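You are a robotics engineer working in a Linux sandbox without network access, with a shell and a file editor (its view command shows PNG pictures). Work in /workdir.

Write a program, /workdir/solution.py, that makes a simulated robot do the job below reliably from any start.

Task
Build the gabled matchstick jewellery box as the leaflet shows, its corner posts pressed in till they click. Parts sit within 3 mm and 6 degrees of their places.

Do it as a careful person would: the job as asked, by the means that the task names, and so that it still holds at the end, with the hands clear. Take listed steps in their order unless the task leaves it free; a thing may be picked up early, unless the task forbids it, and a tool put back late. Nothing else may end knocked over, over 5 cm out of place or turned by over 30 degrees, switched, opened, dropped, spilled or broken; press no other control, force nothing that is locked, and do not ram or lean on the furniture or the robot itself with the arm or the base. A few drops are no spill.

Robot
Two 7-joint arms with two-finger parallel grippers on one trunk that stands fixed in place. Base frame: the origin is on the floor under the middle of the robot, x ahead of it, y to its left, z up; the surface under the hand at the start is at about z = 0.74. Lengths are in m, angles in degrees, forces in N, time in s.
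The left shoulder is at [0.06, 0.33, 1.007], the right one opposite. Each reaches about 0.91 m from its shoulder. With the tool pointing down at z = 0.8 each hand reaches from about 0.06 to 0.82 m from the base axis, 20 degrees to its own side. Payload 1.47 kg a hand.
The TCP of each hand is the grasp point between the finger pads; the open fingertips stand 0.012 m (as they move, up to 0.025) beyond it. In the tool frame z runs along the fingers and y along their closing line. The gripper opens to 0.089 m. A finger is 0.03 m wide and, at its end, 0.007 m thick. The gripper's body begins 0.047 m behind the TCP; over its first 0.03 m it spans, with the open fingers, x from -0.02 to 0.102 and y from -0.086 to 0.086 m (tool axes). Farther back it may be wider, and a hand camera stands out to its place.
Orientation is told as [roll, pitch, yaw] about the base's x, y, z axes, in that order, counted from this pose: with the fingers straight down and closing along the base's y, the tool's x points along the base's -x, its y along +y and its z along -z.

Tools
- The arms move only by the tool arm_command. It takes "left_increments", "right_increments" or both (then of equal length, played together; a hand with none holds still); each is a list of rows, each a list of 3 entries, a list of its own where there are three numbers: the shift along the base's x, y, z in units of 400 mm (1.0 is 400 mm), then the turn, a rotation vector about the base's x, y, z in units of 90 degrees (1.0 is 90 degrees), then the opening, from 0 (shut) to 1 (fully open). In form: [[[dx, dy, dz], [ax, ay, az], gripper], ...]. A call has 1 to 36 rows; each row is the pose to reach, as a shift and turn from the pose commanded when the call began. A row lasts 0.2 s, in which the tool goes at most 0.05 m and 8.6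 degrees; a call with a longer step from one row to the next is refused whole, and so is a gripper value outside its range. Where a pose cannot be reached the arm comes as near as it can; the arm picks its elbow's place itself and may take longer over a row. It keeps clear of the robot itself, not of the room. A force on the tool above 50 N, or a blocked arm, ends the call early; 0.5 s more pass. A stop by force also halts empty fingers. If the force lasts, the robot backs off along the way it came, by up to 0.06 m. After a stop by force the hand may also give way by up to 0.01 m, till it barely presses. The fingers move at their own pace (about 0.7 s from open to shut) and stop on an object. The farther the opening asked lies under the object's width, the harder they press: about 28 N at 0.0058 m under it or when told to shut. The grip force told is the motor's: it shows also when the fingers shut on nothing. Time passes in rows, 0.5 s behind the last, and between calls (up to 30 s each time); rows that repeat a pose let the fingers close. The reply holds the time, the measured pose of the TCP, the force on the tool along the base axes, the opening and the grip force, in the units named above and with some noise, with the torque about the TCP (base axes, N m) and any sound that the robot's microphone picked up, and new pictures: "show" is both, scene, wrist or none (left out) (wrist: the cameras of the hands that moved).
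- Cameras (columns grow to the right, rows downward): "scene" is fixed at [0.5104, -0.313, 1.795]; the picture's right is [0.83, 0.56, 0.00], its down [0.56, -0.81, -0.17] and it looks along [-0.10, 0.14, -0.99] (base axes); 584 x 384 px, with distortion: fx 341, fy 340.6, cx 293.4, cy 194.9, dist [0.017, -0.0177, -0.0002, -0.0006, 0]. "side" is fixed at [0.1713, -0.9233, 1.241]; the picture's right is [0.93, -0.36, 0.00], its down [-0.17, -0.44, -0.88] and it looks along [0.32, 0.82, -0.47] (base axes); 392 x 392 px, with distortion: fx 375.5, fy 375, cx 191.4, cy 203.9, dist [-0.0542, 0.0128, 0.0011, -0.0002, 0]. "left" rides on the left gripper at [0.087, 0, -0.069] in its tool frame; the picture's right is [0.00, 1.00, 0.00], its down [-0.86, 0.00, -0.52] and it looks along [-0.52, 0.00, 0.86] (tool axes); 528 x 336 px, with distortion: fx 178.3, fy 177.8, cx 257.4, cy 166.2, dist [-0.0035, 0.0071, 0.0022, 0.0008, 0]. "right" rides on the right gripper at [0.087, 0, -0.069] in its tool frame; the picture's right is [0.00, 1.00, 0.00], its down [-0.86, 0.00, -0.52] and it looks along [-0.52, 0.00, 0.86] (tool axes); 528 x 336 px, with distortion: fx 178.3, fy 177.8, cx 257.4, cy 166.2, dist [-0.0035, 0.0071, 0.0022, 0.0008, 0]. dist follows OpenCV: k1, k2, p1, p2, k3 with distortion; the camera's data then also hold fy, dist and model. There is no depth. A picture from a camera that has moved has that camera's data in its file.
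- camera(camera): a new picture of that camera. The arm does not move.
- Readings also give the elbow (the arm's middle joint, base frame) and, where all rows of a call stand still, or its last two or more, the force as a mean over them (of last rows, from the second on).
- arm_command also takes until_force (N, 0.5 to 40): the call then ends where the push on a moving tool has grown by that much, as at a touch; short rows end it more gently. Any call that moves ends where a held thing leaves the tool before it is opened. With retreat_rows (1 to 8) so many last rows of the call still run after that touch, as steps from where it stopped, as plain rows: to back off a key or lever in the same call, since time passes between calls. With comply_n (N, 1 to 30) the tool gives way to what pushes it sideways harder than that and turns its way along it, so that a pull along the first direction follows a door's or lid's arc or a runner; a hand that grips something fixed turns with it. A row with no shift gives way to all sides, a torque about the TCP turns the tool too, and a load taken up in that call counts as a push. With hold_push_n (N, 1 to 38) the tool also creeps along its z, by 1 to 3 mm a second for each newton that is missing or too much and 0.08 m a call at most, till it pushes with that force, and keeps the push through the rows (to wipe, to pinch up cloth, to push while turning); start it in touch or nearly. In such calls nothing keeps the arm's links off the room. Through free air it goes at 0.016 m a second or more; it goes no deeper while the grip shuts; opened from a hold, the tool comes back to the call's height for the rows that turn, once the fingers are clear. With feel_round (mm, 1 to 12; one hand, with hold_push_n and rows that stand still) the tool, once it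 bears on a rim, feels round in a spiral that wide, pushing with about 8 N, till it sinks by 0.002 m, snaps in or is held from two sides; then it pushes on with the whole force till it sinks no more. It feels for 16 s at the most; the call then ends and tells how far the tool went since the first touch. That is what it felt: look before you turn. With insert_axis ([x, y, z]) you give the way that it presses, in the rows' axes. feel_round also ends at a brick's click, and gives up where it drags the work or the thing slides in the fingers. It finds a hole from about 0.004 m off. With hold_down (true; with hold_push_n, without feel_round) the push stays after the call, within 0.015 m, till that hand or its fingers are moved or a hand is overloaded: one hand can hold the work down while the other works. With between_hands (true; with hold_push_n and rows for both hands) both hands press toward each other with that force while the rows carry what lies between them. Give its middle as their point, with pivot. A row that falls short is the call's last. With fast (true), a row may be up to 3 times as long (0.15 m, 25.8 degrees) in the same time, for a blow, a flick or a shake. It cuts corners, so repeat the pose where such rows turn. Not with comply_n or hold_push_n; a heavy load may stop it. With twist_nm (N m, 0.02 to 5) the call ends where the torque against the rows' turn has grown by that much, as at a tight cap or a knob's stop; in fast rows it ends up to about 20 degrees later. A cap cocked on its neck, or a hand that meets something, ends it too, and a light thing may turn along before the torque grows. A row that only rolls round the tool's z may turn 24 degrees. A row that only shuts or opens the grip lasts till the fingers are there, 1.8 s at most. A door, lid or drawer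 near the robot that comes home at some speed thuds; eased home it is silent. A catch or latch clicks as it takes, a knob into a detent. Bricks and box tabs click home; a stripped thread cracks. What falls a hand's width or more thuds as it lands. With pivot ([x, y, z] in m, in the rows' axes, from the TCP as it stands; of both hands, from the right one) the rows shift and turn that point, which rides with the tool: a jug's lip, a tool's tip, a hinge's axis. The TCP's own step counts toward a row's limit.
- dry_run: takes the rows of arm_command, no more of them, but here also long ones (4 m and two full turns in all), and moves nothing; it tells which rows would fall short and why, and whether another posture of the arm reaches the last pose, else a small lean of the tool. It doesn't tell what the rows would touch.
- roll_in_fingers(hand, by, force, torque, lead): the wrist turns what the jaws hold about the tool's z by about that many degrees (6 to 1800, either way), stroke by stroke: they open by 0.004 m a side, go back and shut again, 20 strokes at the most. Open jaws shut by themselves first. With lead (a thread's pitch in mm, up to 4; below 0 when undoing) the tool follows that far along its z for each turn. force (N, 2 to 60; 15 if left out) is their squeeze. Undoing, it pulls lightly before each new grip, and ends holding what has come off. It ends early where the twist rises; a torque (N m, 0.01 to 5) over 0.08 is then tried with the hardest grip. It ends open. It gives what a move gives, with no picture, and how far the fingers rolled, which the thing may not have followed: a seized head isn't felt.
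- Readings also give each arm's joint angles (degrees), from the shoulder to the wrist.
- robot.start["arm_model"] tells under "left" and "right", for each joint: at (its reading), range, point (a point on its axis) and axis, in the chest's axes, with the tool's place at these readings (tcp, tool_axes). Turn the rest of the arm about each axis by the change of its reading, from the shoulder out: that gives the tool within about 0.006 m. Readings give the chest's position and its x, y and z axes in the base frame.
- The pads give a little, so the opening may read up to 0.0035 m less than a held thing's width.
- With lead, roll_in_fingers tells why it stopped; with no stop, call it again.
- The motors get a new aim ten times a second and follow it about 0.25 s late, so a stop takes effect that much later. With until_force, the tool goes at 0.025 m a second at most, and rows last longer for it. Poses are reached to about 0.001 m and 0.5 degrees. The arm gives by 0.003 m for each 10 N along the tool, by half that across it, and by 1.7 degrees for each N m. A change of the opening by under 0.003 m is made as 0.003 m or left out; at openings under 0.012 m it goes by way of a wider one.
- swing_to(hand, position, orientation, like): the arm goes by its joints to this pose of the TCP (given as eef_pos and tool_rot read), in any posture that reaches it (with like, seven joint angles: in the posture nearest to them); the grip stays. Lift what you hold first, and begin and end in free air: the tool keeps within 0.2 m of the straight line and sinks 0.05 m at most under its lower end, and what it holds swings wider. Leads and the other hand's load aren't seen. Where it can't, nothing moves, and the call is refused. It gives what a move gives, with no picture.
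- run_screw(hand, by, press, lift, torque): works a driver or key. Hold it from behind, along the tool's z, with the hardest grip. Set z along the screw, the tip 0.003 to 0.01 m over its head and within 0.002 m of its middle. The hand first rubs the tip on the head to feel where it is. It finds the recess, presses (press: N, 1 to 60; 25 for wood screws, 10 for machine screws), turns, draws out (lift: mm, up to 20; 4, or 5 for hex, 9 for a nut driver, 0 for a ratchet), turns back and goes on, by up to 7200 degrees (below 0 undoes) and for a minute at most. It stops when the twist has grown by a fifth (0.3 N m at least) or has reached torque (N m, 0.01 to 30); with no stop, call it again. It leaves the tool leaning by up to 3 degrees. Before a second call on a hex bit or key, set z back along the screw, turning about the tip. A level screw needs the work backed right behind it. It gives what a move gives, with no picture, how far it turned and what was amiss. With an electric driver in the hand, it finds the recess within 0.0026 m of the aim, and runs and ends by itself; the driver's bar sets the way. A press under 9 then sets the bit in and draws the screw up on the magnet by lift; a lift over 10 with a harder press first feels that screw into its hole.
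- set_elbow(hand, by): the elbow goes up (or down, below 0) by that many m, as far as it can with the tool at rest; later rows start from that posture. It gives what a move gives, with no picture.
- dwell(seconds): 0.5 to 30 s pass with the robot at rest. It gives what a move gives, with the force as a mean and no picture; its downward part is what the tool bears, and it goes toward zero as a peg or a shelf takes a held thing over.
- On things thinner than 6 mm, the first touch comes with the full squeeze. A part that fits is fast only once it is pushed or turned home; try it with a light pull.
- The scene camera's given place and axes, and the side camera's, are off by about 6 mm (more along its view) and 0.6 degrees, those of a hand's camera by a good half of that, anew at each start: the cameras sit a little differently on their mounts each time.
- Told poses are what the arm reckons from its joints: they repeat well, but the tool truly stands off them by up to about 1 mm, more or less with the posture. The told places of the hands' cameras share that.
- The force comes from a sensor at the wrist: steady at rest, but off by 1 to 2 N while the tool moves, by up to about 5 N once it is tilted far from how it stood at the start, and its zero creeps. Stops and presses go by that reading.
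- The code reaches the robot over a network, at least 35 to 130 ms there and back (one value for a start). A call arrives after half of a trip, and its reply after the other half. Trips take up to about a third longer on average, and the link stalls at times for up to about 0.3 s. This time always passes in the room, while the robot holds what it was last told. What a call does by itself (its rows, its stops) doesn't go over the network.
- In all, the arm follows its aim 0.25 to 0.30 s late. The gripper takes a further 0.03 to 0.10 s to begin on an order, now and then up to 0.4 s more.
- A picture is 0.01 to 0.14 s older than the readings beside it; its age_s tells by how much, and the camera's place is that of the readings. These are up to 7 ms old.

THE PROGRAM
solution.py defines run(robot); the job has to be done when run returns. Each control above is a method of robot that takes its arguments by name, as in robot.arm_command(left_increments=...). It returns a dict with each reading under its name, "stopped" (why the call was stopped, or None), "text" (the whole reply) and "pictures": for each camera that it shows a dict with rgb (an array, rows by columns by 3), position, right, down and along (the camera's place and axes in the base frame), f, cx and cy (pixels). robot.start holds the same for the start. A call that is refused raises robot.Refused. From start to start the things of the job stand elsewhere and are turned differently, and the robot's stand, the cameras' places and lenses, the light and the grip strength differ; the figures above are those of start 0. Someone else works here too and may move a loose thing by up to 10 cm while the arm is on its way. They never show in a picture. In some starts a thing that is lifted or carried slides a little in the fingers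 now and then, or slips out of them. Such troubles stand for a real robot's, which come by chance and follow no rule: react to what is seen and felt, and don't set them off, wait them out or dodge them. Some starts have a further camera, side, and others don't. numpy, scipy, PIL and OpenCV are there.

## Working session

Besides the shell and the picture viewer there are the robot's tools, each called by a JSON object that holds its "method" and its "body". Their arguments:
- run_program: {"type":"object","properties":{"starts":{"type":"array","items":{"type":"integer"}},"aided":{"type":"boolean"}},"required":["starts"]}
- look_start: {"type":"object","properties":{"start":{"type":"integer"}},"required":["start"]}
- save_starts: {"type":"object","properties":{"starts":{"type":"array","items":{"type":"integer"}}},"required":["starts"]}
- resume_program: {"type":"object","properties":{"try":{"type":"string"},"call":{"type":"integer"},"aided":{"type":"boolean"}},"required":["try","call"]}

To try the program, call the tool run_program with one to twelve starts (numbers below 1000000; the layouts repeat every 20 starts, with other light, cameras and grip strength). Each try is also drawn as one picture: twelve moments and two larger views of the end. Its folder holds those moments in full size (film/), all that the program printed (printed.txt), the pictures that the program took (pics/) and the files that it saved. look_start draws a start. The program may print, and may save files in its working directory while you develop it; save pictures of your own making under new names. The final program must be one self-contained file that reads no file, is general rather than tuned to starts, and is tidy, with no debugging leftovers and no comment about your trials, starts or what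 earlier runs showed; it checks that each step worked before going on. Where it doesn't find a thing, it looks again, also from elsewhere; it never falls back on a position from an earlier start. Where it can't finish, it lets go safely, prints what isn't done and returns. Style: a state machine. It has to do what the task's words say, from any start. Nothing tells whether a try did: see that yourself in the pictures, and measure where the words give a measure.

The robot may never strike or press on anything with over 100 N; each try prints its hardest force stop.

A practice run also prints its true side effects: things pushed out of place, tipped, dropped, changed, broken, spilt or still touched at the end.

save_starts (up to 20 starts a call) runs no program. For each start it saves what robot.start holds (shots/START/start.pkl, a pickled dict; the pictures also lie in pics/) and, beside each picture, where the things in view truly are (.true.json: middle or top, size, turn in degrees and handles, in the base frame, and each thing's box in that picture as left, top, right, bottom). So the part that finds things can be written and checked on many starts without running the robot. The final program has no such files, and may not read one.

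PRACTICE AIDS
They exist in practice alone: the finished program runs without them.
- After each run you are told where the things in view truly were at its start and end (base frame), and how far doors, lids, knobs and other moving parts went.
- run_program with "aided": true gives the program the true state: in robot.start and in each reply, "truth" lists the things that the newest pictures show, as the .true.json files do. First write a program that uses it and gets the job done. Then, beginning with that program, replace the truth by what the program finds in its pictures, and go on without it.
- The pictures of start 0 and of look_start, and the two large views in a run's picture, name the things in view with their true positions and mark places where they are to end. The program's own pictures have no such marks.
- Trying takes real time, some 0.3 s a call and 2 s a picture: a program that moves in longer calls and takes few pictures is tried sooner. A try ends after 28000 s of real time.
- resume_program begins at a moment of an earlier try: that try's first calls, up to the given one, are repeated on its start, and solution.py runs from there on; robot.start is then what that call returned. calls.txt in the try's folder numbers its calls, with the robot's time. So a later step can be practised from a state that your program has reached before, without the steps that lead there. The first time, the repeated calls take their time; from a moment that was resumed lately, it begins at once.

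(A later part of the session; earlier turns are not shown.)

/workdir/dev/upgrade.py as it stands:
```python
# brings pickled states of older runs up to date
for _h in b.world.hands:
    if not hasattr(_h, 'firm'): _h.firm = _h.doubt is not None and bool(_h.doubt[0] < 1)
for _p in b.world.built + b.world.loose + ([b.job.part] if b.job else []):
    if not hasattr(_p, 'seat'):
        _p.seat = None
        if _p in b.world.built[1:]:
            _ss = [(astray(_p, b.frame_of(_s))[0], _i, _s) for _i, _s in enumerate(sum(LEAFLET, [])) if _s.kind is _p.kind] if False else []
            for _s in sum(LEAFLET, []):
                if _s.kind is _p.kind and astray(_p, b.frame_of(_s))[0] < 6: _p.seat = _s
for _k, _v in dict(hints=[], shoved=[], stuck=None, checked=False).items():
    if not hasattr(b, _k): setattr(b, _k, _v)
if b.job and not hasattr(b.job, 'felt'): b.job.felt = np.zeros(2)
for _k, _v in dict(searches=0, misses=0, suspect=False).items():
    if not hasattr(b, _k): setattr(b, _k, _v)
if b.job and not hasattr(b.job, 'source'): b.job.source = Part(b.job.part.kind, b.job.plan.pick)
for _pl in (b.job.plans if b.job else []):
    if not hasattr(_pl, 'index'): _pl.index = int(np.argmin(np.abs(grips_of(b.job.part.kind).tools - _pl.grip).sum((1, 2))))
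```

```bash
cd /workdir; cat src/48_shove.py src/50_world.py
```

```text
# --------------------------------------------------------------------------
# Moving a part that cannot be gripped where it lies.
# --------------------------------------------------------------------------

PUSHERS = [turn(lean) @ pointing(yaw) for lean in (EY * 0, EY * -20, EX * 20, EX * -20, EY * 20, EY * -40)
           for yaw in (90, 270, 0, 180)]
LONGEST_DRAG = 32


def comfort(hands, relief, points):
    """How free, and how easy to reach, a part lies whose points are at each of these places."""
    flat, open_air = relief.flat_room(), relief.room(relief.heights < BOARD_HEIGHT + 35)
    cells = relief.cells(points)
    reach = np.min([np.linalg.norm((points.mean(1) - hand.chain.shoulder)[:, :2], axis=1) for hand in hands], 0)
    return (2 * np.minimum(flat[cells] / 20, 1).mean(1) + np.minimum(open_air[cells].min(1) / 80, 1)
            - np.maximum(reach - 560, 0) / 80)


def sliding_way(hands, part, relief, board, tried):
    """Small level moves, each from where the part lies, that take it round the things to a better place."""
    def sunk(ground, margin):
        """For each turn and shift, how many points of the underside would lie in something."""
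        heights = np.pad(ground.widened(margin), 600, constant_values=np.inf)
        counts = np.zeros(states.shape[:-1], np.int16)
        for count, spin in zip(counts, states[:, 0, 0, 0]):
            points = underside @ turn(EZ * spin).T + part.middle
            for x, y, z in zip(*np.add(ground.cells(points), 600 + states[0, 0, 0, 1:, None].astype(int)), points[:, 2]):
                count += heights[x::4, y::4][:count.shape[0], :count.shape[1]] > z + 2.5
        return counts

    def moves(chosen):
        spins = Rotation.from_euler("z", chosen[:, :1], degrees=True).as_matrix()
        return np.array([pose(part.middle + (x, y, 0) - spin @ part.middle, spin) for (_, x, y), spin in zip(chosen, spins)])

    skin = carry(part.pose, part.kind.skin)
    skin = skin[np.argsort(skin[:, 2])]
    underside = skin[np.unique(skin[:, :2] // 6, axis=0, return_index=True)[1]] - part.middle
    states = np.moveaxis(np.mgrid[-90:91:7.5, -360:101:4, -440:441:4], 0, -1)
    here = ~states.any(-1)
    relief = Relief([Body(OFF_TABLE, board.pose)], relief)
    wary = Relief([Body(LEAFLET_SPACE, board.pose)], relief)
    caught = sunk(relief, 0)
    free = caught <= caught[here] + 1
    toil = 1 + 3 * caught + 0.15 * sunk(wary, 4)
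    for way in tried:
        toil += 30 * (np.linalg.norm(states[..., 1:] - 20 * way[:2], axis=-1) < 16)
    index = np.where(free, np.cumsum(free).reshape(free.shape) - 1, -1)
    links = [(sheets[:-1].ravel(), sheets[1:].ravel(), np.full(sheets[1:].size, weight))
             for sheets, weight in ((index, 6), (index.swapaxes(0, 1), 1), (index.swapaxes(0, 2), 1))]
    links = np.hstack(links)
    one, two, weight = links[:, (links[:2] >= 0).all(0)]
    states, toil = states[free], toil[free]
    graph = sparse.csr_matrix((weight * (toil[one] + toil[two]), (one, two)), shape=(len(states),) * 2)
    costs, before = sparse.csgraph.dijkstra(graph, False, index[here][0], True)
    goals = np.flatnonzero(np.isfinite(costs) & ~(states % (15, 12, 12)).any(1) & (np.linalg.norm(states, axis=1) > 20))
    if not len(goals):
        return None
    points = carry_all(moves(states[goals]), carry(part.pose, part.kind.core[:80]))
    path = [goals[np.argmax(comfort(hands, wary, points) - np.sqrt(costs[goals]) / 30)]]
    while before[path[0]] >= 0:
        path.insert(0, before[path[0]])
    return moves(np.vstack([np.zeros(3), ndimage.uniform_filter1d(states[path], 3, 0, mode="nearest")[1:]]))


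def drags(hands, part, relief, board, tried):
    """Ways to slide a broad part by two fingertips on its face: hand, tool poses on the way, joints, opening."""
    size = part.kind.high - part.kind.low
    thin, across, along = np.argsort(size)
    normal = part.pose[:3, thin] * np.sign(part.pose[2, thin])
    moves = sliding_way(hands, part, relief, board, tried) if normal[2] > 0.88 and size[across] > 50 else None
    if moves is None:
        return []
    alone, options = Relief([part]), []
    lines = [(along, opening, share) for opening in (80, 50) for share in (0, 0.25, -0.25)]
    lines += [(across, opening, share) for opening in (50, 20) for share in (0, 0.25, -0.25, 0.38, -0.38)]
    for (axis, opening, share), flip, lean in itertools.product(lines, (1, -1), (0, 20, -20, 40, -40)):
        shape, closing = gripper(opening), part.pose[:3, axis] * flip
        axes = np.column_stack([np.cross(normal, closing), closing, -normal]) @ turn(EY * lean)
        tips = shape.tips @ axes.T
        tips = tips[tips @ normal < (tips @ normal).min() + 1]
        tool = pose(part.middle + part.pose[:3, along] * share * size[along] - tips.mean(0), axes)
        tool = raised(tool, -alone.under(tool[None], np.vstack([shape.fingers, shape.tips]), 0)[0])
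        if part.kind.holds(carry(inverse(part.pose), tool[:3, 3] + tips - 2 * normal)).mean() < 0.7:
            continue
        tools = moves[:LONGEST_DRAG] @ tool
        clear = (relief.under(tools, shape.fingers[::2], 2) > 0) & (relief.under(tools, shape.bulk, 6) > 10)
        for hand in hands if clear[:4].all() else ():
            first, reached = hand.chain.solve(tool)
            joints, good = hand.chain.solve(np.r_[[raised(tool, 50)], tools], first, 12)
            good &= reached & (hand.chain.room(joints) > 5) & (relief.under_arm(hand.chain, joints) > 0)
            count = np.argmin(np.r_[good & np.r_[True, clear], False]) - 1
            if count > 3:
                merit = count / len(tools) + opening / 500 - abs(lean) / 200 - abs(share) / 3
                options.append((merit, hand, tools[:count], first[0], opening))
    return [option[1:] for option in sorted(options, key=lambda option: -option[0])]


def freer_places(hands, part, relief, board):
    """Straight level shifts along which the part runs free and stays on the table; those that end best come first."""
    core = carry(part.pose, part.kind.core)
    relief = Relief([Body(OFF_TABLE, board.pose)], relief)
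    shifts = np.array([np.outer(range(0, 230, 15), turn(EZ * heading) @ EX) for heading in range(0, 360, 15)])
    sunk = np.mean(relief.headroom(core + shifts[:, :, None], 0) < -2.5, -1)
    shifts = shifts[:, 1:][np.logical_and.accumulate(sunk[:, 1:] <= sunk[:, :1] + 0.02, 1)]
    return shifts[np.argsort(np.linalg.norm(shifts, axis=1) / 400 - comfort(hands, relief, core + shifts[:, None]))]


def shoves(hands, part, relief, board, tried):
    """Ways to push the part to a freer place with shut fingers: hand, tool poses at both ends, joints, shift."""
    shut, skin, with_part = gripper(0), carry(part.pose, part.kind.skin), Relief([part], relief)
    shifts = freer_places(hands, part, relief, board)
    for shift in [shift for shift in shifts if all(unit(shift) @ way < 0.9 for way in tried)][:60]:
        way = unit(shift)
        heading = np.column_stack([way, np.cross(EZ, way), EZ])
        ahead, aside, _ = ((skin - part.middle) @ heading).T
        rear = ahead[np.abs(aside) < 10].min(initial=0)
        flank = skin[(np.abs(aside) < 10) & (ahead < rear + 8), 2].max(initial=0)
        for pusher, back in itertools.product(PUSHERS, (13, 23)):
            axes = heading @ pusher
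            tips = shut.tips @ axes.T
            start = part.middle + way * (rear - back) - axes[:, 2] * shut.tip
            path = np.array([pose(start + way * s, axes) for s in np.linspace(0, back - 8 + way @ shift, 25)])
            path[:, 2, 3] += max(1.5 - relief.under(path, shut.fingers, 2).min(), 4 - relief.under(path, shut.bulk, 6).min())
            if (path[0, 2, 3] + tips[:, 2].min() > flank - 2.5
                    or with_part.under(path[:1], np.vstack([shut.fingers, shut.bulk]), 1)[0] < 0.5):
                continue
            for hand in sorted(hands, key=lambda h: np.linalg.norm(start - h.chain.shoulder)):
                first, reached = hand.chain.solve(path[0])
                joints, good = hand.chain.solve(np.r_[path[::6], [raised(path[0], 60), raised(path[-1], 60)]], first)
                if (reached[0] and good.all() and hand.chain.room(joints).min() > 5
                        and relief.under_arm(hand.chain, joints).min() > 0):
                    yield hand, path[0], path[-1], first[0], shift


# --------------------------------------------------------------------------
# What the robot knows of its table, and how it looks and moves about there.
# --------------------------------------------------------------------------

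VIEW_SPREAD = np.array([1, 1, 1, 0.15, 0.15, 0.15])
KIT = ((LID, 1), (BASE, 1), (ROOF, 2), (LONG_WALL, 2), (END_WALL, 2), (GABLE, 2), (POST, 4), (CUSHION, 1),
       (DISH, 2), (RIDGE, 1), (FINIAL, 2))


def green_patch(views):
    """The pose of the board from the green of its mat, or None if that is not all in view."""
    cell = 4
    grid = np.moveaxis(np.mgrid[100:1100:cell, -800:800:cell, BOARD_HEIGHT:BOARD_HEIGHT + 1], 0, -1)[:, :, 0]
    green = np.zeros(grid.shape[:2], bool)
    for view in views:
        places, depth = view.project(grid)
        r, g, b = np.moveaxis(view.colours(places), -1, 0)
        green |= (depth > 0) & view.inside(places) & (g > 1.25 * r + 4) & (g > 1.05 * b)
    green = ndimage.binary_opening(green)
    labels, count = ndimage.label(ndimage.maximum_filter(green, 50))
    if not count:
        return None
    largest = green & (labels == np.bincount(labels[green]).argmax())
    centre, size, yaw = cv2.minAreaRect(grid[largest][:, :2].astype(np.float32))
    if np.abs(np.sort(size) - (320, 820)).max() > 35:
        return None
    return placed(*centre, BOARD_HEIGHT, (yaw + 90 * (size[0] > size[1]) + 90) % 180 - 90)


class World:
    def __init__(self, robot):
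        self.robot = robot
        self.hands = [Hand(robot, "left"), Hand(robot, "right")]
        self.board = self.table = None
        self.racks, self.built, self.loose = [], [], []

    @property
    def scene(self):
        return [self.table, self.board] + self.racks + self.built + self.loose if self.board else []

    def other(self, hand):
        return self.hands[hand is self.hands[0]]

    def relief(self, without=None, spaces=(LEAFLET_SPACE,)):
        bodies = [body for body in self.scene[1:] if body is not without]
        return Relief(bodies + [Body(space, self.board.pose) for space in spaces if self.board])

    def airspace(self):
        """The relief to look about over: higher while a part is missing, which may lie on top of anything."""
        return self.relief().heaped(65 if self.missing() else 0)

    def picture(self, camera):
        mounts = {hand.name: hand.mount for hand in self.hands}
        view = View(self.robot.camera(camera=camera)["pictures"][camera], mounts.get(camera, np.eye(4)))
        view.hands = [Body(gripper(hand.width).from_camera if hand.name == camera else gripper(hand.width), hand.tool)
                      for hand in self.hands]
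        return view

    def travel(self, hand, goal, joints, relief):
        """Lifts the hand, swings it over and lowers it to the goal; False if there is no such way."""
        other = self.other(hand)
        if other.load:
            relief = Relief([Body(other.load.kind, other.seen @ other.in_hand)], relief)
        for attempt in range(3):
            stops = hand.load and route(hand, other, relief.heaped(12), goal, joints)
            stops = stops or route(hand, other, relief, goal, joints)
            if stops is None:
                break
            try:
                if gap(stops[0][0], hand.tool)[0] > 3:
                    hand.glide(stops[0][0])
                if all(hand.swing(*stop) for stop in stops[1:]):
                    if gap(goal, hand.aim)[0] > 1:
                        hand.glide(goal)
                    return True
            except Balked:
                if hand.reply["stopped"]:
                    raise
            if attempt:
                self.back_off(hand)
        return False

    def cleared(self, hand, tool):
        """The tool pose, raised till the hand and its load are above the things beside them."""
        return raised(tool, max(15 - self.relief(spaces=()).under(tool[None], hand.outline(), 12)[0], 0))

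    def hover(self, hand, tool, joints):
        """Goes to the tool pose, or as far above it as is clear, in a posture near these joints."""
        tool = self.cleared(hand, tool)
        return self.travel(hand, tool, hand.chain.solve(tool, joints)[0][0], self.relief())

    def lift_clear(self, hand):
        """Raises the hand till it and its load are above the things beside them."""
        sunk = -self.relief(spaces=()).under(hand.tool[None], hand.outline(), 12)[0]
        heights = np.linspace(12, np.clip(sunk + 12, 15, 130) + max(hand.force[2], 0) / 1.5, 12)
        joints, good = hand.chain.solve(np.array([raised(hand.tool, height) for height in heights]), hand.joints)
        hand.withdraw(heights[good & (joints[:, 3] > 24)].max(initial=12))

    def take_up(self, hand, tools, relief, beside=None):
        """Goes to the first of these tool poses that is free and within reach."""
        other = self.other(hand)
        obstacle = other.chain.balls(other.joints if beside is None else beside, other.width)
        tools = tools[relief.under(tools, hand.outline(), 12) > 14]
        for batch in np.split(tools, range(40, len(tools), 40))[:8] if len(tools) else ():
            joints, good = hand.chain.solve(batch)
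            good &= (hand.chain.room(joints) > 6) & (relief.under_arm(hand.chain, joints) > 0)
            good &= apart(hand.chain.balls(joints, hand.width), obstacle) > 5
            if any(self.travel(hand, batch[k], joints[k], relief) for k in np.flatnonzero(good)[:3]):
                return True
        return False

    def park(self, hand):
        spots = np.array([pose((x, hand.side * 540, 1070), pointing(180 + hand.side * 35)) for x in (300, 360)])
        return (gap(hand.tool, spots[0])[0] < 70 or self.take_up(hand, spots, self.airspace())
                or self.take_up(hand, spots, self.relief()))

    def back_off(self, hand):
        """Moves a hand that is hemmed in a short way to where it has more room."""
        other, relief, options = self.other(hand), self.relief(spaces=()), []
        obstacle = other.chain.balls(other.joints, other.width)
        for way in itertools.product((-1, 0, 1), (-1, 0, 1), (0.1, 1)):
            tools = np.array([pose(unit(np.array(way)) * length) @ hand.tool for length in range(0, 61, 10)])
            joints, good = hand.chain.solve(tools, hand.joints)
            rooms = np.array([relief.under(tools, hand.outline(), 6), relief.under_arm(hand.chain, joints) + 20,
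                              apart(hand.chain.balls(joints, hand.width), obstacle), 3 * hand.chain.room(joints)])
            if good.all() and np.all(rooms >= np.minimum(rooms[:, :1], 10)):
                options.append((np.minimum(rooms[:, -1], 80).sum(), tools[-1]))
< truncated lines 264-297 >
... until_force=2)):
            hand.bear_down(5, 4)
            start = hand.tool
            for leg in np.split(tools, range(1, len(tools), 8))[1:]:
                goals = [raised(tool, hand.aim[2, 3] - tool[2, 3]) for tool in leg]
                free = hand.glide(*goals, stride=5, hold_push_n=5, insert_axis=[0, 0, -1], until_force=9)
                hand.aim = hand.tool.copy()
                TRACE("drag", free, hand.force, hand.tool[:3, 3] - leg[-1, :3, 3])
                if not free or np.linalg.norm(hand.force[:2]) > 8:
                    break
            part.pose = hand.tool @ inverse(start) @ part.pose
        self.lift_clear(hand)

    def look_down(self, hand, spot, yaw, height, relief):
        """A view from straight above a spot, or from as near to that as the arm gets."""
        inward = unit((hand.chain.shoulder - spot) * (1, 1, 0))
        options = sorted(itertools.product((0, 40, 80, 130, 200), (0, 40, 80, 130), (0, 25, -25, 50, -50, 90, -90)),
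                         key=lambda o: o[0] + o[1] + abs(o[2]))
        tools = []
        for back, rise, swerve in options:
            axes = pointing(yaw + swerve, 24)
            tools.append(pose(spot + inward * back + EZ * (height + rise) - axes @ hand.camera[:3, 3], axes))
        if not self.take_up(hand, np.array(tools), relief):
            return None
        hand.set_opening(0)
        hand.settle()
        return self.picture(hand.name)

    def find_board(self):
        for hand in self.hands:
            self.make_way(hand)
        views = [self.picture("scene")]
        frame = green_patch(views)
        for hand in self.hands:
            if frame is None:
                views.append(self.look_down(hand, np.array([500, hand.side * 200, BOARD_HEIGHT]), 180, 450, self.airspace()))
                self.make_way(self.other(hand))
                frame = green_patch([view for view in views if view])
        if frame is None:
            raise Hitch("the board was not found")
        if self.board is None:
            self.board, self.table = Body(PLAIN_BOARD, frame), Body(TABLE_TOP, frame)
        elif np.any(np.array(gap(frame, self.board.pose)) > (20, 3)):
            move = frame @ inverse(self.board.pose)
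            for body in self.scene:
                body.pose = move @ body.pose

    def tour(self, shift):
        """Views of the whole board, with each hand's camera fitted to them."""
        relief = Relief([Body(UNSEEN_SPACE, self.board.pose)], self.airspace())
        views = {}
        for hand in self.hands:
            self.make_way(hand)
            stations = ((-170, 400, -20), (50, 400, 30), (80, 230, -30), (60, 70, -70), (-140, 70, -20), (-150, 240, 40))
            taken = [self.look_down(hand, carry(self.board.pose, (x + shift, hand.side * (y - shift), 0)),
                                    180 + hand.side * yaw, 240, relief) for x, y, yaw in stations]
            views[hand] = [view for view in taken if view]
        return self.calibrate(views)

    def close_ups(self, spot, swerve):
        """Views of a spot from three sides."""
        relief = self.airspace()
        spot = spot - EZ * max(self.relief().headroom(spot, 12) - 15, 0)
        near, far = sorted(self.hands, key=lambda hand: np.linalg.norm(spot - hand.chain.shoulder))
        for hand, aside in ((near, far), (near, near), (far, near)):
            self.make_way(self.other(aside))
            toward = spot - hand.chain.shoulder
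            yaw = np.degrees(np.arctan2(toward[1], toward[0]))
            taken = [self.look_down(hand, spot + turn(EZ * (yaw + swerve)) @ (x, y, 0), 180 + yaw, 160, relief)
                     for x, y in ((0, 70), (-80, 0), (0, -70))]
            views = [view for view in taken if view]
            if len(views) > 1:
                self.locate(views)
                return views
        return []

    def calibrate(self, views):
        """Fits the place of the board, and that of each camera on its hand, to the outline and grid of the mat."""
        every = sum(views.values(), [])
        mounts = [Unknown(taken, (3, 3, 3, 0.4, 0.4, 0.4)) for taken in views.values()]
        stand = Unknown(self.scene, (10, 10, 0.3, 0.02, 0.02, 1), self.board.pose)
        for self.board.shape, reaches in ((PLAIN_BOARD, (20, 12, 6)), (BOARD, (4, 3, 2))):
            fit(every, [self.board], self.scene, mounts + [stand], reaches)
        for hand, mount in zip(views, mounts):
            hand.mount = hand.mount @ twist(mount.step)
        for view in every:
            fit([view], [self.board], self.scene, [Unknown([view], VIEW_SPREAD / 2)], (2, 2))
        return every

    def locate(self, views, held=(), movable=()):
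        """Fits the views to the board and the box; returns the unknowns and the matches."""
        unknowns = [Unknown([view], VIEW_SPREAD) for view in views] + list(movable)
        matches = fit(views, [self.board] + self.built, self.scene + list(held), unknowns, (4, 2.5, 1.5))
        share, count = support(matches, self.board)
        if count > 40 and share < 0.35:
            raise Lost("the board is not where it was")
        return unknowns, matches

    def look(self, hands, movable=()):
        """Views from these hands where they stand, with the unknowns and matches that place them."""
        reply = self.robot.dwell(seconds=0.5)
        for hand in self.hands:
            hand.read(reply)
            hand.check_load()
            if hand.load:
                hand.load.pose = hand.seen @ hand.in_hand
        views = [self.picture(hand.name) for hand in hands]
        unknowns, matches = self.locate(views, [hand.load for hand in self.hands if hand.load], movable)
        self.note(hands, views)
        return views, unknowns, matches

    @staticmethod
    def note(hands, views):
        for hand, view in zip(hands, views):
            hand.shift = view.pose @ inverse(view.told @ hand.mount)

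    def follow_load(self, hand, views, wide, drops=range(-3, 13, 3)):
        """Tries out whether the load has slid or, unless it is held firmly, turned in the fingers."""
        part, pads = hand.load, pose(EZ * (gripper(hand.width).tip - 10))
        down = unit(-hand.tool[2, :3] * (1, 0, 1))
        firm = hand.firm and not wide
        guesses = [(drop, 0, 0) for drop in drops] + [(0, 4, 0), (0, -4, 0), (0, 0, 4), (0, 0, -4)] * (not firm)
        if wide:
            guesses = itertools.product(drops, (-4, 0, 4), range(-16, 17, 4))
        spread = np.hypot(FIRM, np.r_[1.5 * down, 0, 0, 0]) if firm else SLID
        trials = []
        for drop, aside, spin in guesses:
            slide = pads @ pose(down * drop + np.cross(EY, down) * aside, turn(EY * spin)) @ inverse(pads)
            part.pose = hand.seen @ slide @ hand.gripped
            matches = fit(views, [part], self.scene + [part], [Unknown([part], spread, hand.seen)], (3, 1.5))
            in_hand = inverse(hand.seen) @ part.pose
            shifts = carry(in_hand, part.kind.corners) - carry(hand.gripped, part.kind.corners)
            moved = abs(shifts.mean(0) @ down) > 3 if firm else np.abs(shifts).max() > 1.8
            if firm:
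                in_hand = pose(down * (shifts.mean(0) @ down)) @ hand.gripped
            trials.append((evidence(matches, part) - 12 * moved, support(matches, part)[0], moved, in_hand))
        _, share, moved, in_hand = max(trials, key=lambda trial: trial[0])
        unmoved = max([trial[1] for trial in trials if not trial[2]], default=0)
        if share < 0.42 and max(drops) < 15:
            self.follow_load(hand, views, not firm, range(-3, 25, 3))
        elif moved and share > np.clip(unmoved + 0.25 * hand.firm, 0.45, 0.6):
            TRACE("slid", step_of(in_hand @ inverse(hand.gripped)), share, wide, max([t[:2] for t in trials if not t[2]], default=(0, 0)), max(t[0] for t in trials))
            hand.gripped, hand.in_hand, hand.firm = in_hand, in_hand, firm

    def measure_load(self, hand, watchers, carrier, wide):
        """Finds how the load lies in the fingers, and how the box and the load's carrier stand beneath it."""
        part = hand.load
        movable = [Unknown(self.built, (0.4, 0.4, 0.02, 0.02, 0.02, 0.15), self.built[0].pose)]
        if carrier in self.built[1:]:
            movable.append(Unknown([carrier], (0.3, 0.3, 0.1, 0.1, 0.1, 0.2)))
        views, unknowns, settled = self.look(watchers, movable)
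        self.follow_load(hand, views, wide)
        part.pose = hand.seen @ hand.gripped
        slide = Unknown([part], FIRM if hand.firm else SLID, hand.seen)
        slide.advance(step_of(hand.in_hand @ inverse(hand.gripped)))
        matches = fit(views, [part], self.scene + [part], unknowns + [slide], (3, 2, 1.5), settled)
        self.note(watchers, views)
        hand.in_hand = inverse(hand.seen) @ part.pose
        TRACE("measure", views, part, matches + settled, slide)
        TRACE("carrier", support(settled, carrier))

    def refit(self, part, views, guesses):
        """Fits a part from each of these poses and keeps the best; returns the share and number of its edge samples."""
        trials = []
        for part.pose in guesses:
            matches = fit(views, [part], self.scene, [Unknown([part], FREE / 3, pose(part.middle))], (4, 2.5, 1.5))
            trials.append((evidence(matches, part) + 12 * (not trials), support(matches, part)[0],
                           sum(len(match["edge"]) for match in matches), part.pose))
        _, share, count, part.pose = max(trials, key=lambda trial: trial[0])
        return share, count

    def watch(self, worker, goal, anew):
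        """Brings the other hand's camera to where it sees the load go down to the goal; if anew, to another place."""
        observer, load = self.other(worker), worker.load
        points = carry(raised(goal, load.kind.stroke + 3), load.kind.core[:60])
        points = points[np.argsort(points[:, 2])[:30]]
        spot = points.mean(0)
        tool = worker.tool_for(raised(goal, load.kind.stroke + 3))
        relief = self.relief()
        options = []
        for azimuth, elevation, distance in itertools.product(range(0, 360, 20), (15, 28, 40, 52), (175, 210, 260)):
            back = turn(EZ * azimuth) @ turn(EY * -elevation) @ EX
            eye = spot + back * distance
            sights = points + (eye - points) * np.linspace(0.03, 0.8, 40)[:, None, None]
            hidden = (relief.headroom(sights, 1) < 0) | gripper(worker.width).holds(carry(inverse(tool), sights))
            merit = (1.1 - hidden.any(0).mean()) * (0.25 + abs(back @ tool[:3, 1])) / distance
            if anew and np.linalg.norm(eye - carry(observer.tool, observer.camera[:3, 3])) < 90:
                merit /= 3
            for roll in (0, 45, -45):
                right = unit(np.cross(EZ, back))
                axes = np.column_stack([right, np.cross(right, back), -back]) @ turn(EZ * roll) @ turn(EX * -8)
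                options.append((merit * (1 - abs(roll) / 400), pose(eye, axes) @ inverse(observer.camera)))
        tools = np.array([tool for _, tool in sorted(options, key=lambda option: -option[0])])
        tools = tools[np.linalg.norm(tools[:, :3, 3] - 250 * tools[:, :3, 2] - observer.chain.shoulder, axis=1) < 720]
        postures = worker.chain.solve(np.array([worker.tool, worker.tool_for(goal), raised(worker.tool, 40)]),
                                      worker.joints)[0]
        observer.set_opening(0)
        around = Relief([Body(load.kind, frame) for frame in (goal, worker.seen @ worker.in_hand)], relief)
        return self.take_up(observer, tools, around, postures)

    def take_stock(self, views, centre, reach, efforts, hints):
        """Within reach of the centre, checks the loose parts and looks for all that are missing."""
        for part in [part for part in self.loose if np.all(np.abs(part.middle - centre)[:2] < reach)]:
            before = part.pose
            share = confirm(views, [part], self.scene, FLAT / 3 if part.flat else FREE / 3, (2, 2))
            if share < 0.55:
                part.pose = before
                if share + gain(views, part, self.scene) < 0.75:
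                    self.loose.remove(part)
                    hints = hints + [part]
        if not self.missing():
            return
        hints = [hint for hint in hints if np.all(np.abs(hint.middle - centre)[:2] < reach)]
        levels = self.relief(spaces=()).levels(centre, reach) if max(efforts) else [TABLE_HEIGHT, BOARD_HEIGHT]
        top = max([max(levels) + 100] + [hint.corners[:, 2].max() + 30 for hint in hints])
        low, high = np.r_[centre[:2] - reach, TABLE_HEIGHT - 3], np.r_[centre[:2] + reach, top]
        volume = Volume(views, low, high)
        for body in self.scene[2:]:
            volume.claim(body)
        close = np.max(reach) < 200
        for effort in efforts:
            reds = [stray_red(view, self.scene) for view in views if effort == 1 and self.missing()]
            rods = red_rods(views, reds, low, high + 80 * EZ)
            outlines = reds and close and Outlines(views, self.scene)
            for kind, count in self.missing():
                relief = self.relief(spaces=())
                leads = list(proposals(kind, count, volume, relief, levels, effort, hints, rods))
                if kind is POST:
                    leads += [lead for spot in red_spots(views, reds, low, high) for lead in posts_from(spot, views)]
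                if outlines and kind is not FINIAL:
                    leads += outlines.search(kind, relief, low, high)
                for part, *rack in find(kind, count, leads, views, self.scene, relief, self.board):
                    (self.built if kind is BASE else self.loose).append(part)
                    if len(kind.twins) > 1 and not rack:
                        self.refit(part, views, part.pose @ kind.twins)
                    part.vague = not close and (kind is FINIAL or not part.flat)
                    self.racks += [r for r in rack if all(gap(r.pose, known.pose)[0] > 15 for known in self.racks)]
                    for body in [part] + rack:
                        volume.claim(body)

    def rack_of(self, part):
        """The rack that the part stands in, in a list."""
        return [rack for rack in self.racks if rack.shape is part.kind.rack and part.flat
                and gap(rack.pose, part.pose)[0] < 3]

    def empty_racks(self, part):
        """The poses in which the part could stand in a rack that nothing else is in or on."""
        relief = self.relief(part, ())
        frames = [rack.pose for rack in self.racks if rack.shape is part.kind.rack]
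        return [frame for frame in frames if relief.under(frame[None], part.kind.core, 0)[0] > -12]

    def missing(self):
        known = self.built + self.loose + [hand.load for hand in self.hands if hand.load]
        counts = [(kind, count - sum(part.kind is kind for part in known)) for kind, count in KIT]
        return [(kind, count) for kind, count in counts if count > 0]
```

```bash
cd /workdir; cat /tmp/case.py; cat dev/replay.py; cat src/37_outlines.py
```

```text
exec(open('/workdir/dev/replay.py').read())
def survey_views(run,n):
    """state after the survey at call n, with its calibrated views"""
    sts=states(run); k=[i for i,s in enumerate(sts) if s==(n,'survey')][0]
    end=[s for s in sts[k+1:] if s[0]>n][0]
    b=state(run,*end); w=b.world
    fs=[f for c,f in shots(run).items() if n<c<=end[0] and 'scene' not in f]
    views={h:[] for h in w.hands}
    for f in fs:
        hs,vs=views_at(b,[f]); views[hs[0]].append(vs[0])
    for h in w.hands:
        for v in views[h]: v.hands=[Body(gripper(0).from_camera, v.told@inverse(h.camera))]
    return b, w.calibrate(views)
def inspect_views(run,n):
    sts=states(run); k=[i for i,s in enumerate(sts) if s==(n,'inspect')][0]
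    end=[s for s in sts[k+1:] if s[0]>n][0]
    b=state(run,*end); w=b.world; vs=[]
    for c,f in shots(run).items():
        if n<c<=end[0] and 'scene' not in f:
            (h,),(v,)=views_at(b,[f]); v.hands=[Body(gripper(0).from_camera, v.told@inverse(h.camera))]; vs.append(v)
    w.locate(vs); return b,vs
def crop(v,p,r=60,s=4):
    c=v.pixels(v.project(np.array(p,float))[0]); x,y=np.clip(c-r,0,np.array(v.rgb.shape[1::-1])-2*r).astype(int)
    return cv2.resize(v.rgb[y:y+2*r,x:x+2*r].astype(np.uint8)[:,:,::-1],None,fx=s,fy=s,interpolation=cv2.INTER_CUBIC)
# offline access to the states and pictures of a dev run
exec(open('/workdir/dev/core.py').read())
import os
class FakeRobot:
    class Refused(Exception): pass
def _shared():
    d = {k: v for k, v in globals().items() if isinstance(v, Shape)}
    d.update({'rack_' + k: v.rack for k, v in list(d.items()) if isinstance(v, Kind) and v.rack})
    d.update({'seat%d_%d' % (i, j): s for i, st in enumerate(LEAFLET) for j, s in enumerate(st)})
    d.update({'class_' + k: v for k, v in globals().items() if isinstance(v, type)})
    d['robot'] = FakeRobot()
    return d
def states(run): return sorted((int(f.split('_')[0]), f[:-4].split('_',1)[1]) for f in os.listdir(f'/workdir/runs/{run}/st'))
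def state(run, n, name):
    d = _shared()
    class U(pickle.Unpickler):
        def persistent_load(self, k): return d[k]
    b = U(open(f'/workdir/runs/{run}/st/{n}_{name}.pkl', 'rb')).load()
    exec(open('/workdir/dev/upgrade.py').read(), globals(), dict(b=b))
    return b
def shots(run):
    fs=[f for f in sorted(glob.glob(f'/workdir/runs/{run}/pics/*.png'),key=lambda f:int(os.path.basename(f).split('_')[0])) if '/000_' not in f]
    cam=[int(l.split()[0]) for l in open(f'/workdir/runs/{run}/calls.txt') if l.split()[-1]=='camera']
    return dict(zip(cam[-len(fs):],fs))
def views_at(b, files):
    w=b.world; vs=[]
    for f in files:
        h=[h for h in w.hands if h.name in f][0]
        v=View(loadpic(f),h.mount); h.tool=v.told@inverse(h.camera); vs.append((h,v))
    for h,v in vs:
        v.hands=[Body(gripper(g.width).from_camera if g is h else gripper(g.width),g.tool) for g in w.hands]
    return [h for h,v in vs],[v for h,v in vs]


# --------------------------------------------------------------------------
# Finding a part that lies on wood of its own colour, by its edges alone.
# --------------------------------------------------------------------------

SLANTS = 8
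BREEDING = ((7, 3, 1000, 6), (7, 3, 500, 10), (7, 2.5, 300, 14), (7, 2, 200, 18), (3, 1.5, 120, 22), (3, 1.2, 80, 25),
            (3, 0.8, 60, 25))
SIGHTS = Rotation.random(150, random_state=0).apply(EZ)


def edge_strengths(rgb):
    """For each slant, from 0 to 1, how clear an edge runs through each pixel at that slant."""
    down, right = np.gradient(cv2.GaussianBlur(np.log(rgb.clip(0) + 25), (0, 0), 0.6), axis=(0, 1))
    spots = np.moveaxis(np.mgrid[-4:5, -4:5][::-1], 0, -1)
    strengths = []
    for slant in range(SLANTS):
        axes = turn(EZ * 180 * slant / SLANTS)[:2, :2].astype(np.float32)
        stroke = np.exp(-np.sum((spots @ axes / (3.5, 0.7)) ** 2, -1))
        along, across = [np.sum(cv2.filter2D(x * right + y * down, -1, stroke / stroke.sum()) ** 2, -1) for x, y in axes.T]
        strengths.append(across / (across + 5 * along + 0.05 ** 2))
    return np.dstack(strengths)


@functools.cache
def edge_probes(kind):
    """Points on the edges of a part, with their directions, their tints and the sights from which they show."""
    random = np.random.default_rng(0)
    starts, spans = kind.edge_ends[:, 0], np.diff(kind.edge_ends, axis=1)[:, 0]
    odds = np.linalg.norm(spans, axis=1) ** 0.8
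    edges = random.choice(len(odds), 400, p=odds / odds.sum())
    points, normals = starts[edges] + spans[edges] * random.uniform(0.1, 0.9, (400, 1)), kind.edge_normals[edges]
    paints = np.repeat([s.paint for s in kind.solids], [len(s.edges) for s in kind.solids])[edges]
    seam = np.any([s.holds(points + 0.6 * normals[:, k] - 0.4 * normals[:, 1 - k]) & (paints == s.paint)
                   for s in kind.solids for k in (0, 1)], 0)
    hidden = kind.holds(points[:, None] + SIGHTS[:, None, None] * np.geomspace(1, 60, 20)[:, None], -0.1).any(-1)
    chosen = np.flatnonzero(~seam & ~hidden.all(0))[:90]
    return np.float32(points[chosen]), np.float32(unit(spans[edges[chosen]])), TINT[paints[chosen]], ~hidden[:, chosen]


class Outlines:
    """The edges and colours in some views that no known thing accounts for, both blurred and sharp."""

    def __init__(self, views, scene):
        self.views, self.depths, self.maps = views, [], {7: [], 3: []}
        for view in views:
            colour, depth = draw(view, view.grid, scene + view.hands)[:2]
            seen, inside = view.colours(view.grid), view.inside(view.grid, 3)[..., None]
            known = cv2.dilate(np.dstack([edge_strengths(colour), tints(colour)[..., :BARE] * np.float32([0, 1, 1])]), np.ones((3, 3)))
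            stray = np.dstack([edge_strengths(seen), tints(seen)[..., :BARE]]) * (1 - 0.7 * known) * inside
            self.depths.append(np.where(inside[..., 0], cv2.dilate(depth, np.ones((3, 3))), 0))
            for width, maps in self.maps.items():
                edges = cv2.GaussianBlur(cv2.dilate(stray[..., :SLANTS], np.ones((width - 2,) * 2)), (0, 0), width / 4)
                colours = cv2.GaussianBlur(cv2.dilate(stray[..., SLANTS:], np.ones((width,) * 2)), (0, 0), width / 5)
                maps.append((edges - cv2.GaussianBlur(edges, (0, 0), 9), (colours - np.float32([1, 0.45, 0.45])) * 0.5))

    def scores(self, kind, frames, width=3, count=90):
        """How well a part's edges meet these at each pose, within so many pixels and by so many of its probes."""
        points, ways, tint, visible = edge_probes(kind)
        total, weight = 0, 1
        for view, depths, (edges, colours) in zip(self.views, self.depths, self.maps[width]):
            local = np.float32(inverse(view.pose) @ frames)
            x, y, z = np.moveaxis(local[:, :3, :3] @ points[:count].T + local[:, :3, 3:], 1, 0)
            dx, dy, dz = np.moveaxis(local[:, :3, :3] @ ways[:count].T, 1, 0)
            dx, dy = dx - dz * x / z, dy - dz * y / z
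            rows, columns = [np.clip(view.f * side / z + np.float32(centre + 0.5), 0, size - 1).astype(int)
                             for side, centre, size in zip((y, x), view.centre[::-1], depths.shape)]
            slants = np.rint(np.arctan2(dy, dx) * (SLANTS / np.pi)).astype(int) % SLANTS
            sights = np.einsum("nab,na->nb", frames[:, :3, :3], view.eye - frames[:, :3, 3]) - kind.middle
            seen = visible[(sights @ SIGHTS.T).argmax(1), :count] * np.hypot(dx, dy) * (z < depths[rows, columns] + 2)
            total += np.sum(seen * (edges[rows, columns, slants] + colours[rows, columns, tint[:count]]), 1)
            weight += seen.sum(1)
        return total / np.sqrt(weight * count * len(self.views))

    def search(self, kind, relief, low, high):
        """Leads to a part on the things in a block of space: tries many poses at random and breeds the best."""
        def posed(rotations, middles):
            frames = np.tile(np.eye(4), (len(middles), 1, 1))
            frames[:, :3, :3], frames[:, :3, 3] = rotations, middles - rotations @ kind.middle
            return frames

        def spins(vectors):
            return Rotation.from_rotvec(vectors, degrees=True).as_matrix()

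        def clearance(frames):
            return relief.headroom(carry_all(frames, edge_probes(kind)[0][:40]), 0).min(1)

        def best(frames, width, probes, count, niche):
            scores = self.scores(kind, frames, width, probes) - 0.01 * np.maximum(np.abs(clearance(frames)) - 4, 0)
            frames = frames[np.argsort(-scores)]
            marks = np.c_[carry_all(frames, kind.middle[None])[:, 0, :2], 25 * frames[:, :3, 2]]
            return frames[np.sort(np.unique(np.rint(marks / niche) @ 97.0 ** np.arange(5), return_index=True)[1])[:count]]

        random, size, pool = np.random.default_rng(len(self.views)), 15000, []
        places = random.uniform(low, high, (size, 3))
        places = places[relief.widened(12)[relief.cells(places)] > BOARD_HEIGHT + 2]
        for _ in range(0, len(places), 400):
            tilts = random.normal(size=(size, 3)) * random.choice([0, 10, 30], (size, 1)) * (1, 1, 0)
            frames = posed(spins(EZ * random.uniform(0, 360, (size, 1))) @ spins(tilts) @ random.choice(kind.rests, size),
                           random.choice(places, size))
            frames[:, 2, 3] -= clearance(frames)
            pool += list(best(frames, 7, 36, 100, 5))
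        for width, stride, count, niche in BREEDING if pool else ():
            frames = np.repeat(pool, size // len(pool), 0)
            steps = random.normal(size=(len(frames), 6)) * stride * random.integers(0, 2, (len(frames), 6))
            flips = spins(random.choice(np.vstack([180 * np.eye(3), np.zeros((20, 3))]), len(frames)))
            rotations = spins(steps[:, 3:] * 110 / np.linalg.norm(kind.high - kind.low)) @ frames[:, :3, :3] @ flips
            pool = best(posed(rotations, carry_all(frames, kind.middle[None])[:, 0] + steps[:, :3]), width, 90, count, niche)
        chosen = []
        for part in [Part(kind, frame) for frame in pool]:
            if len(chosen) < 6 and not any(same(part, other, 7, 20) for other in chosen):
                chosen.append(part)
        return [Lead(part.pose, credit=np.clip(4 * self.scores(kind, part.pose[None])[0] - 0.5, 0, 0.25)) for part in chosen]
```

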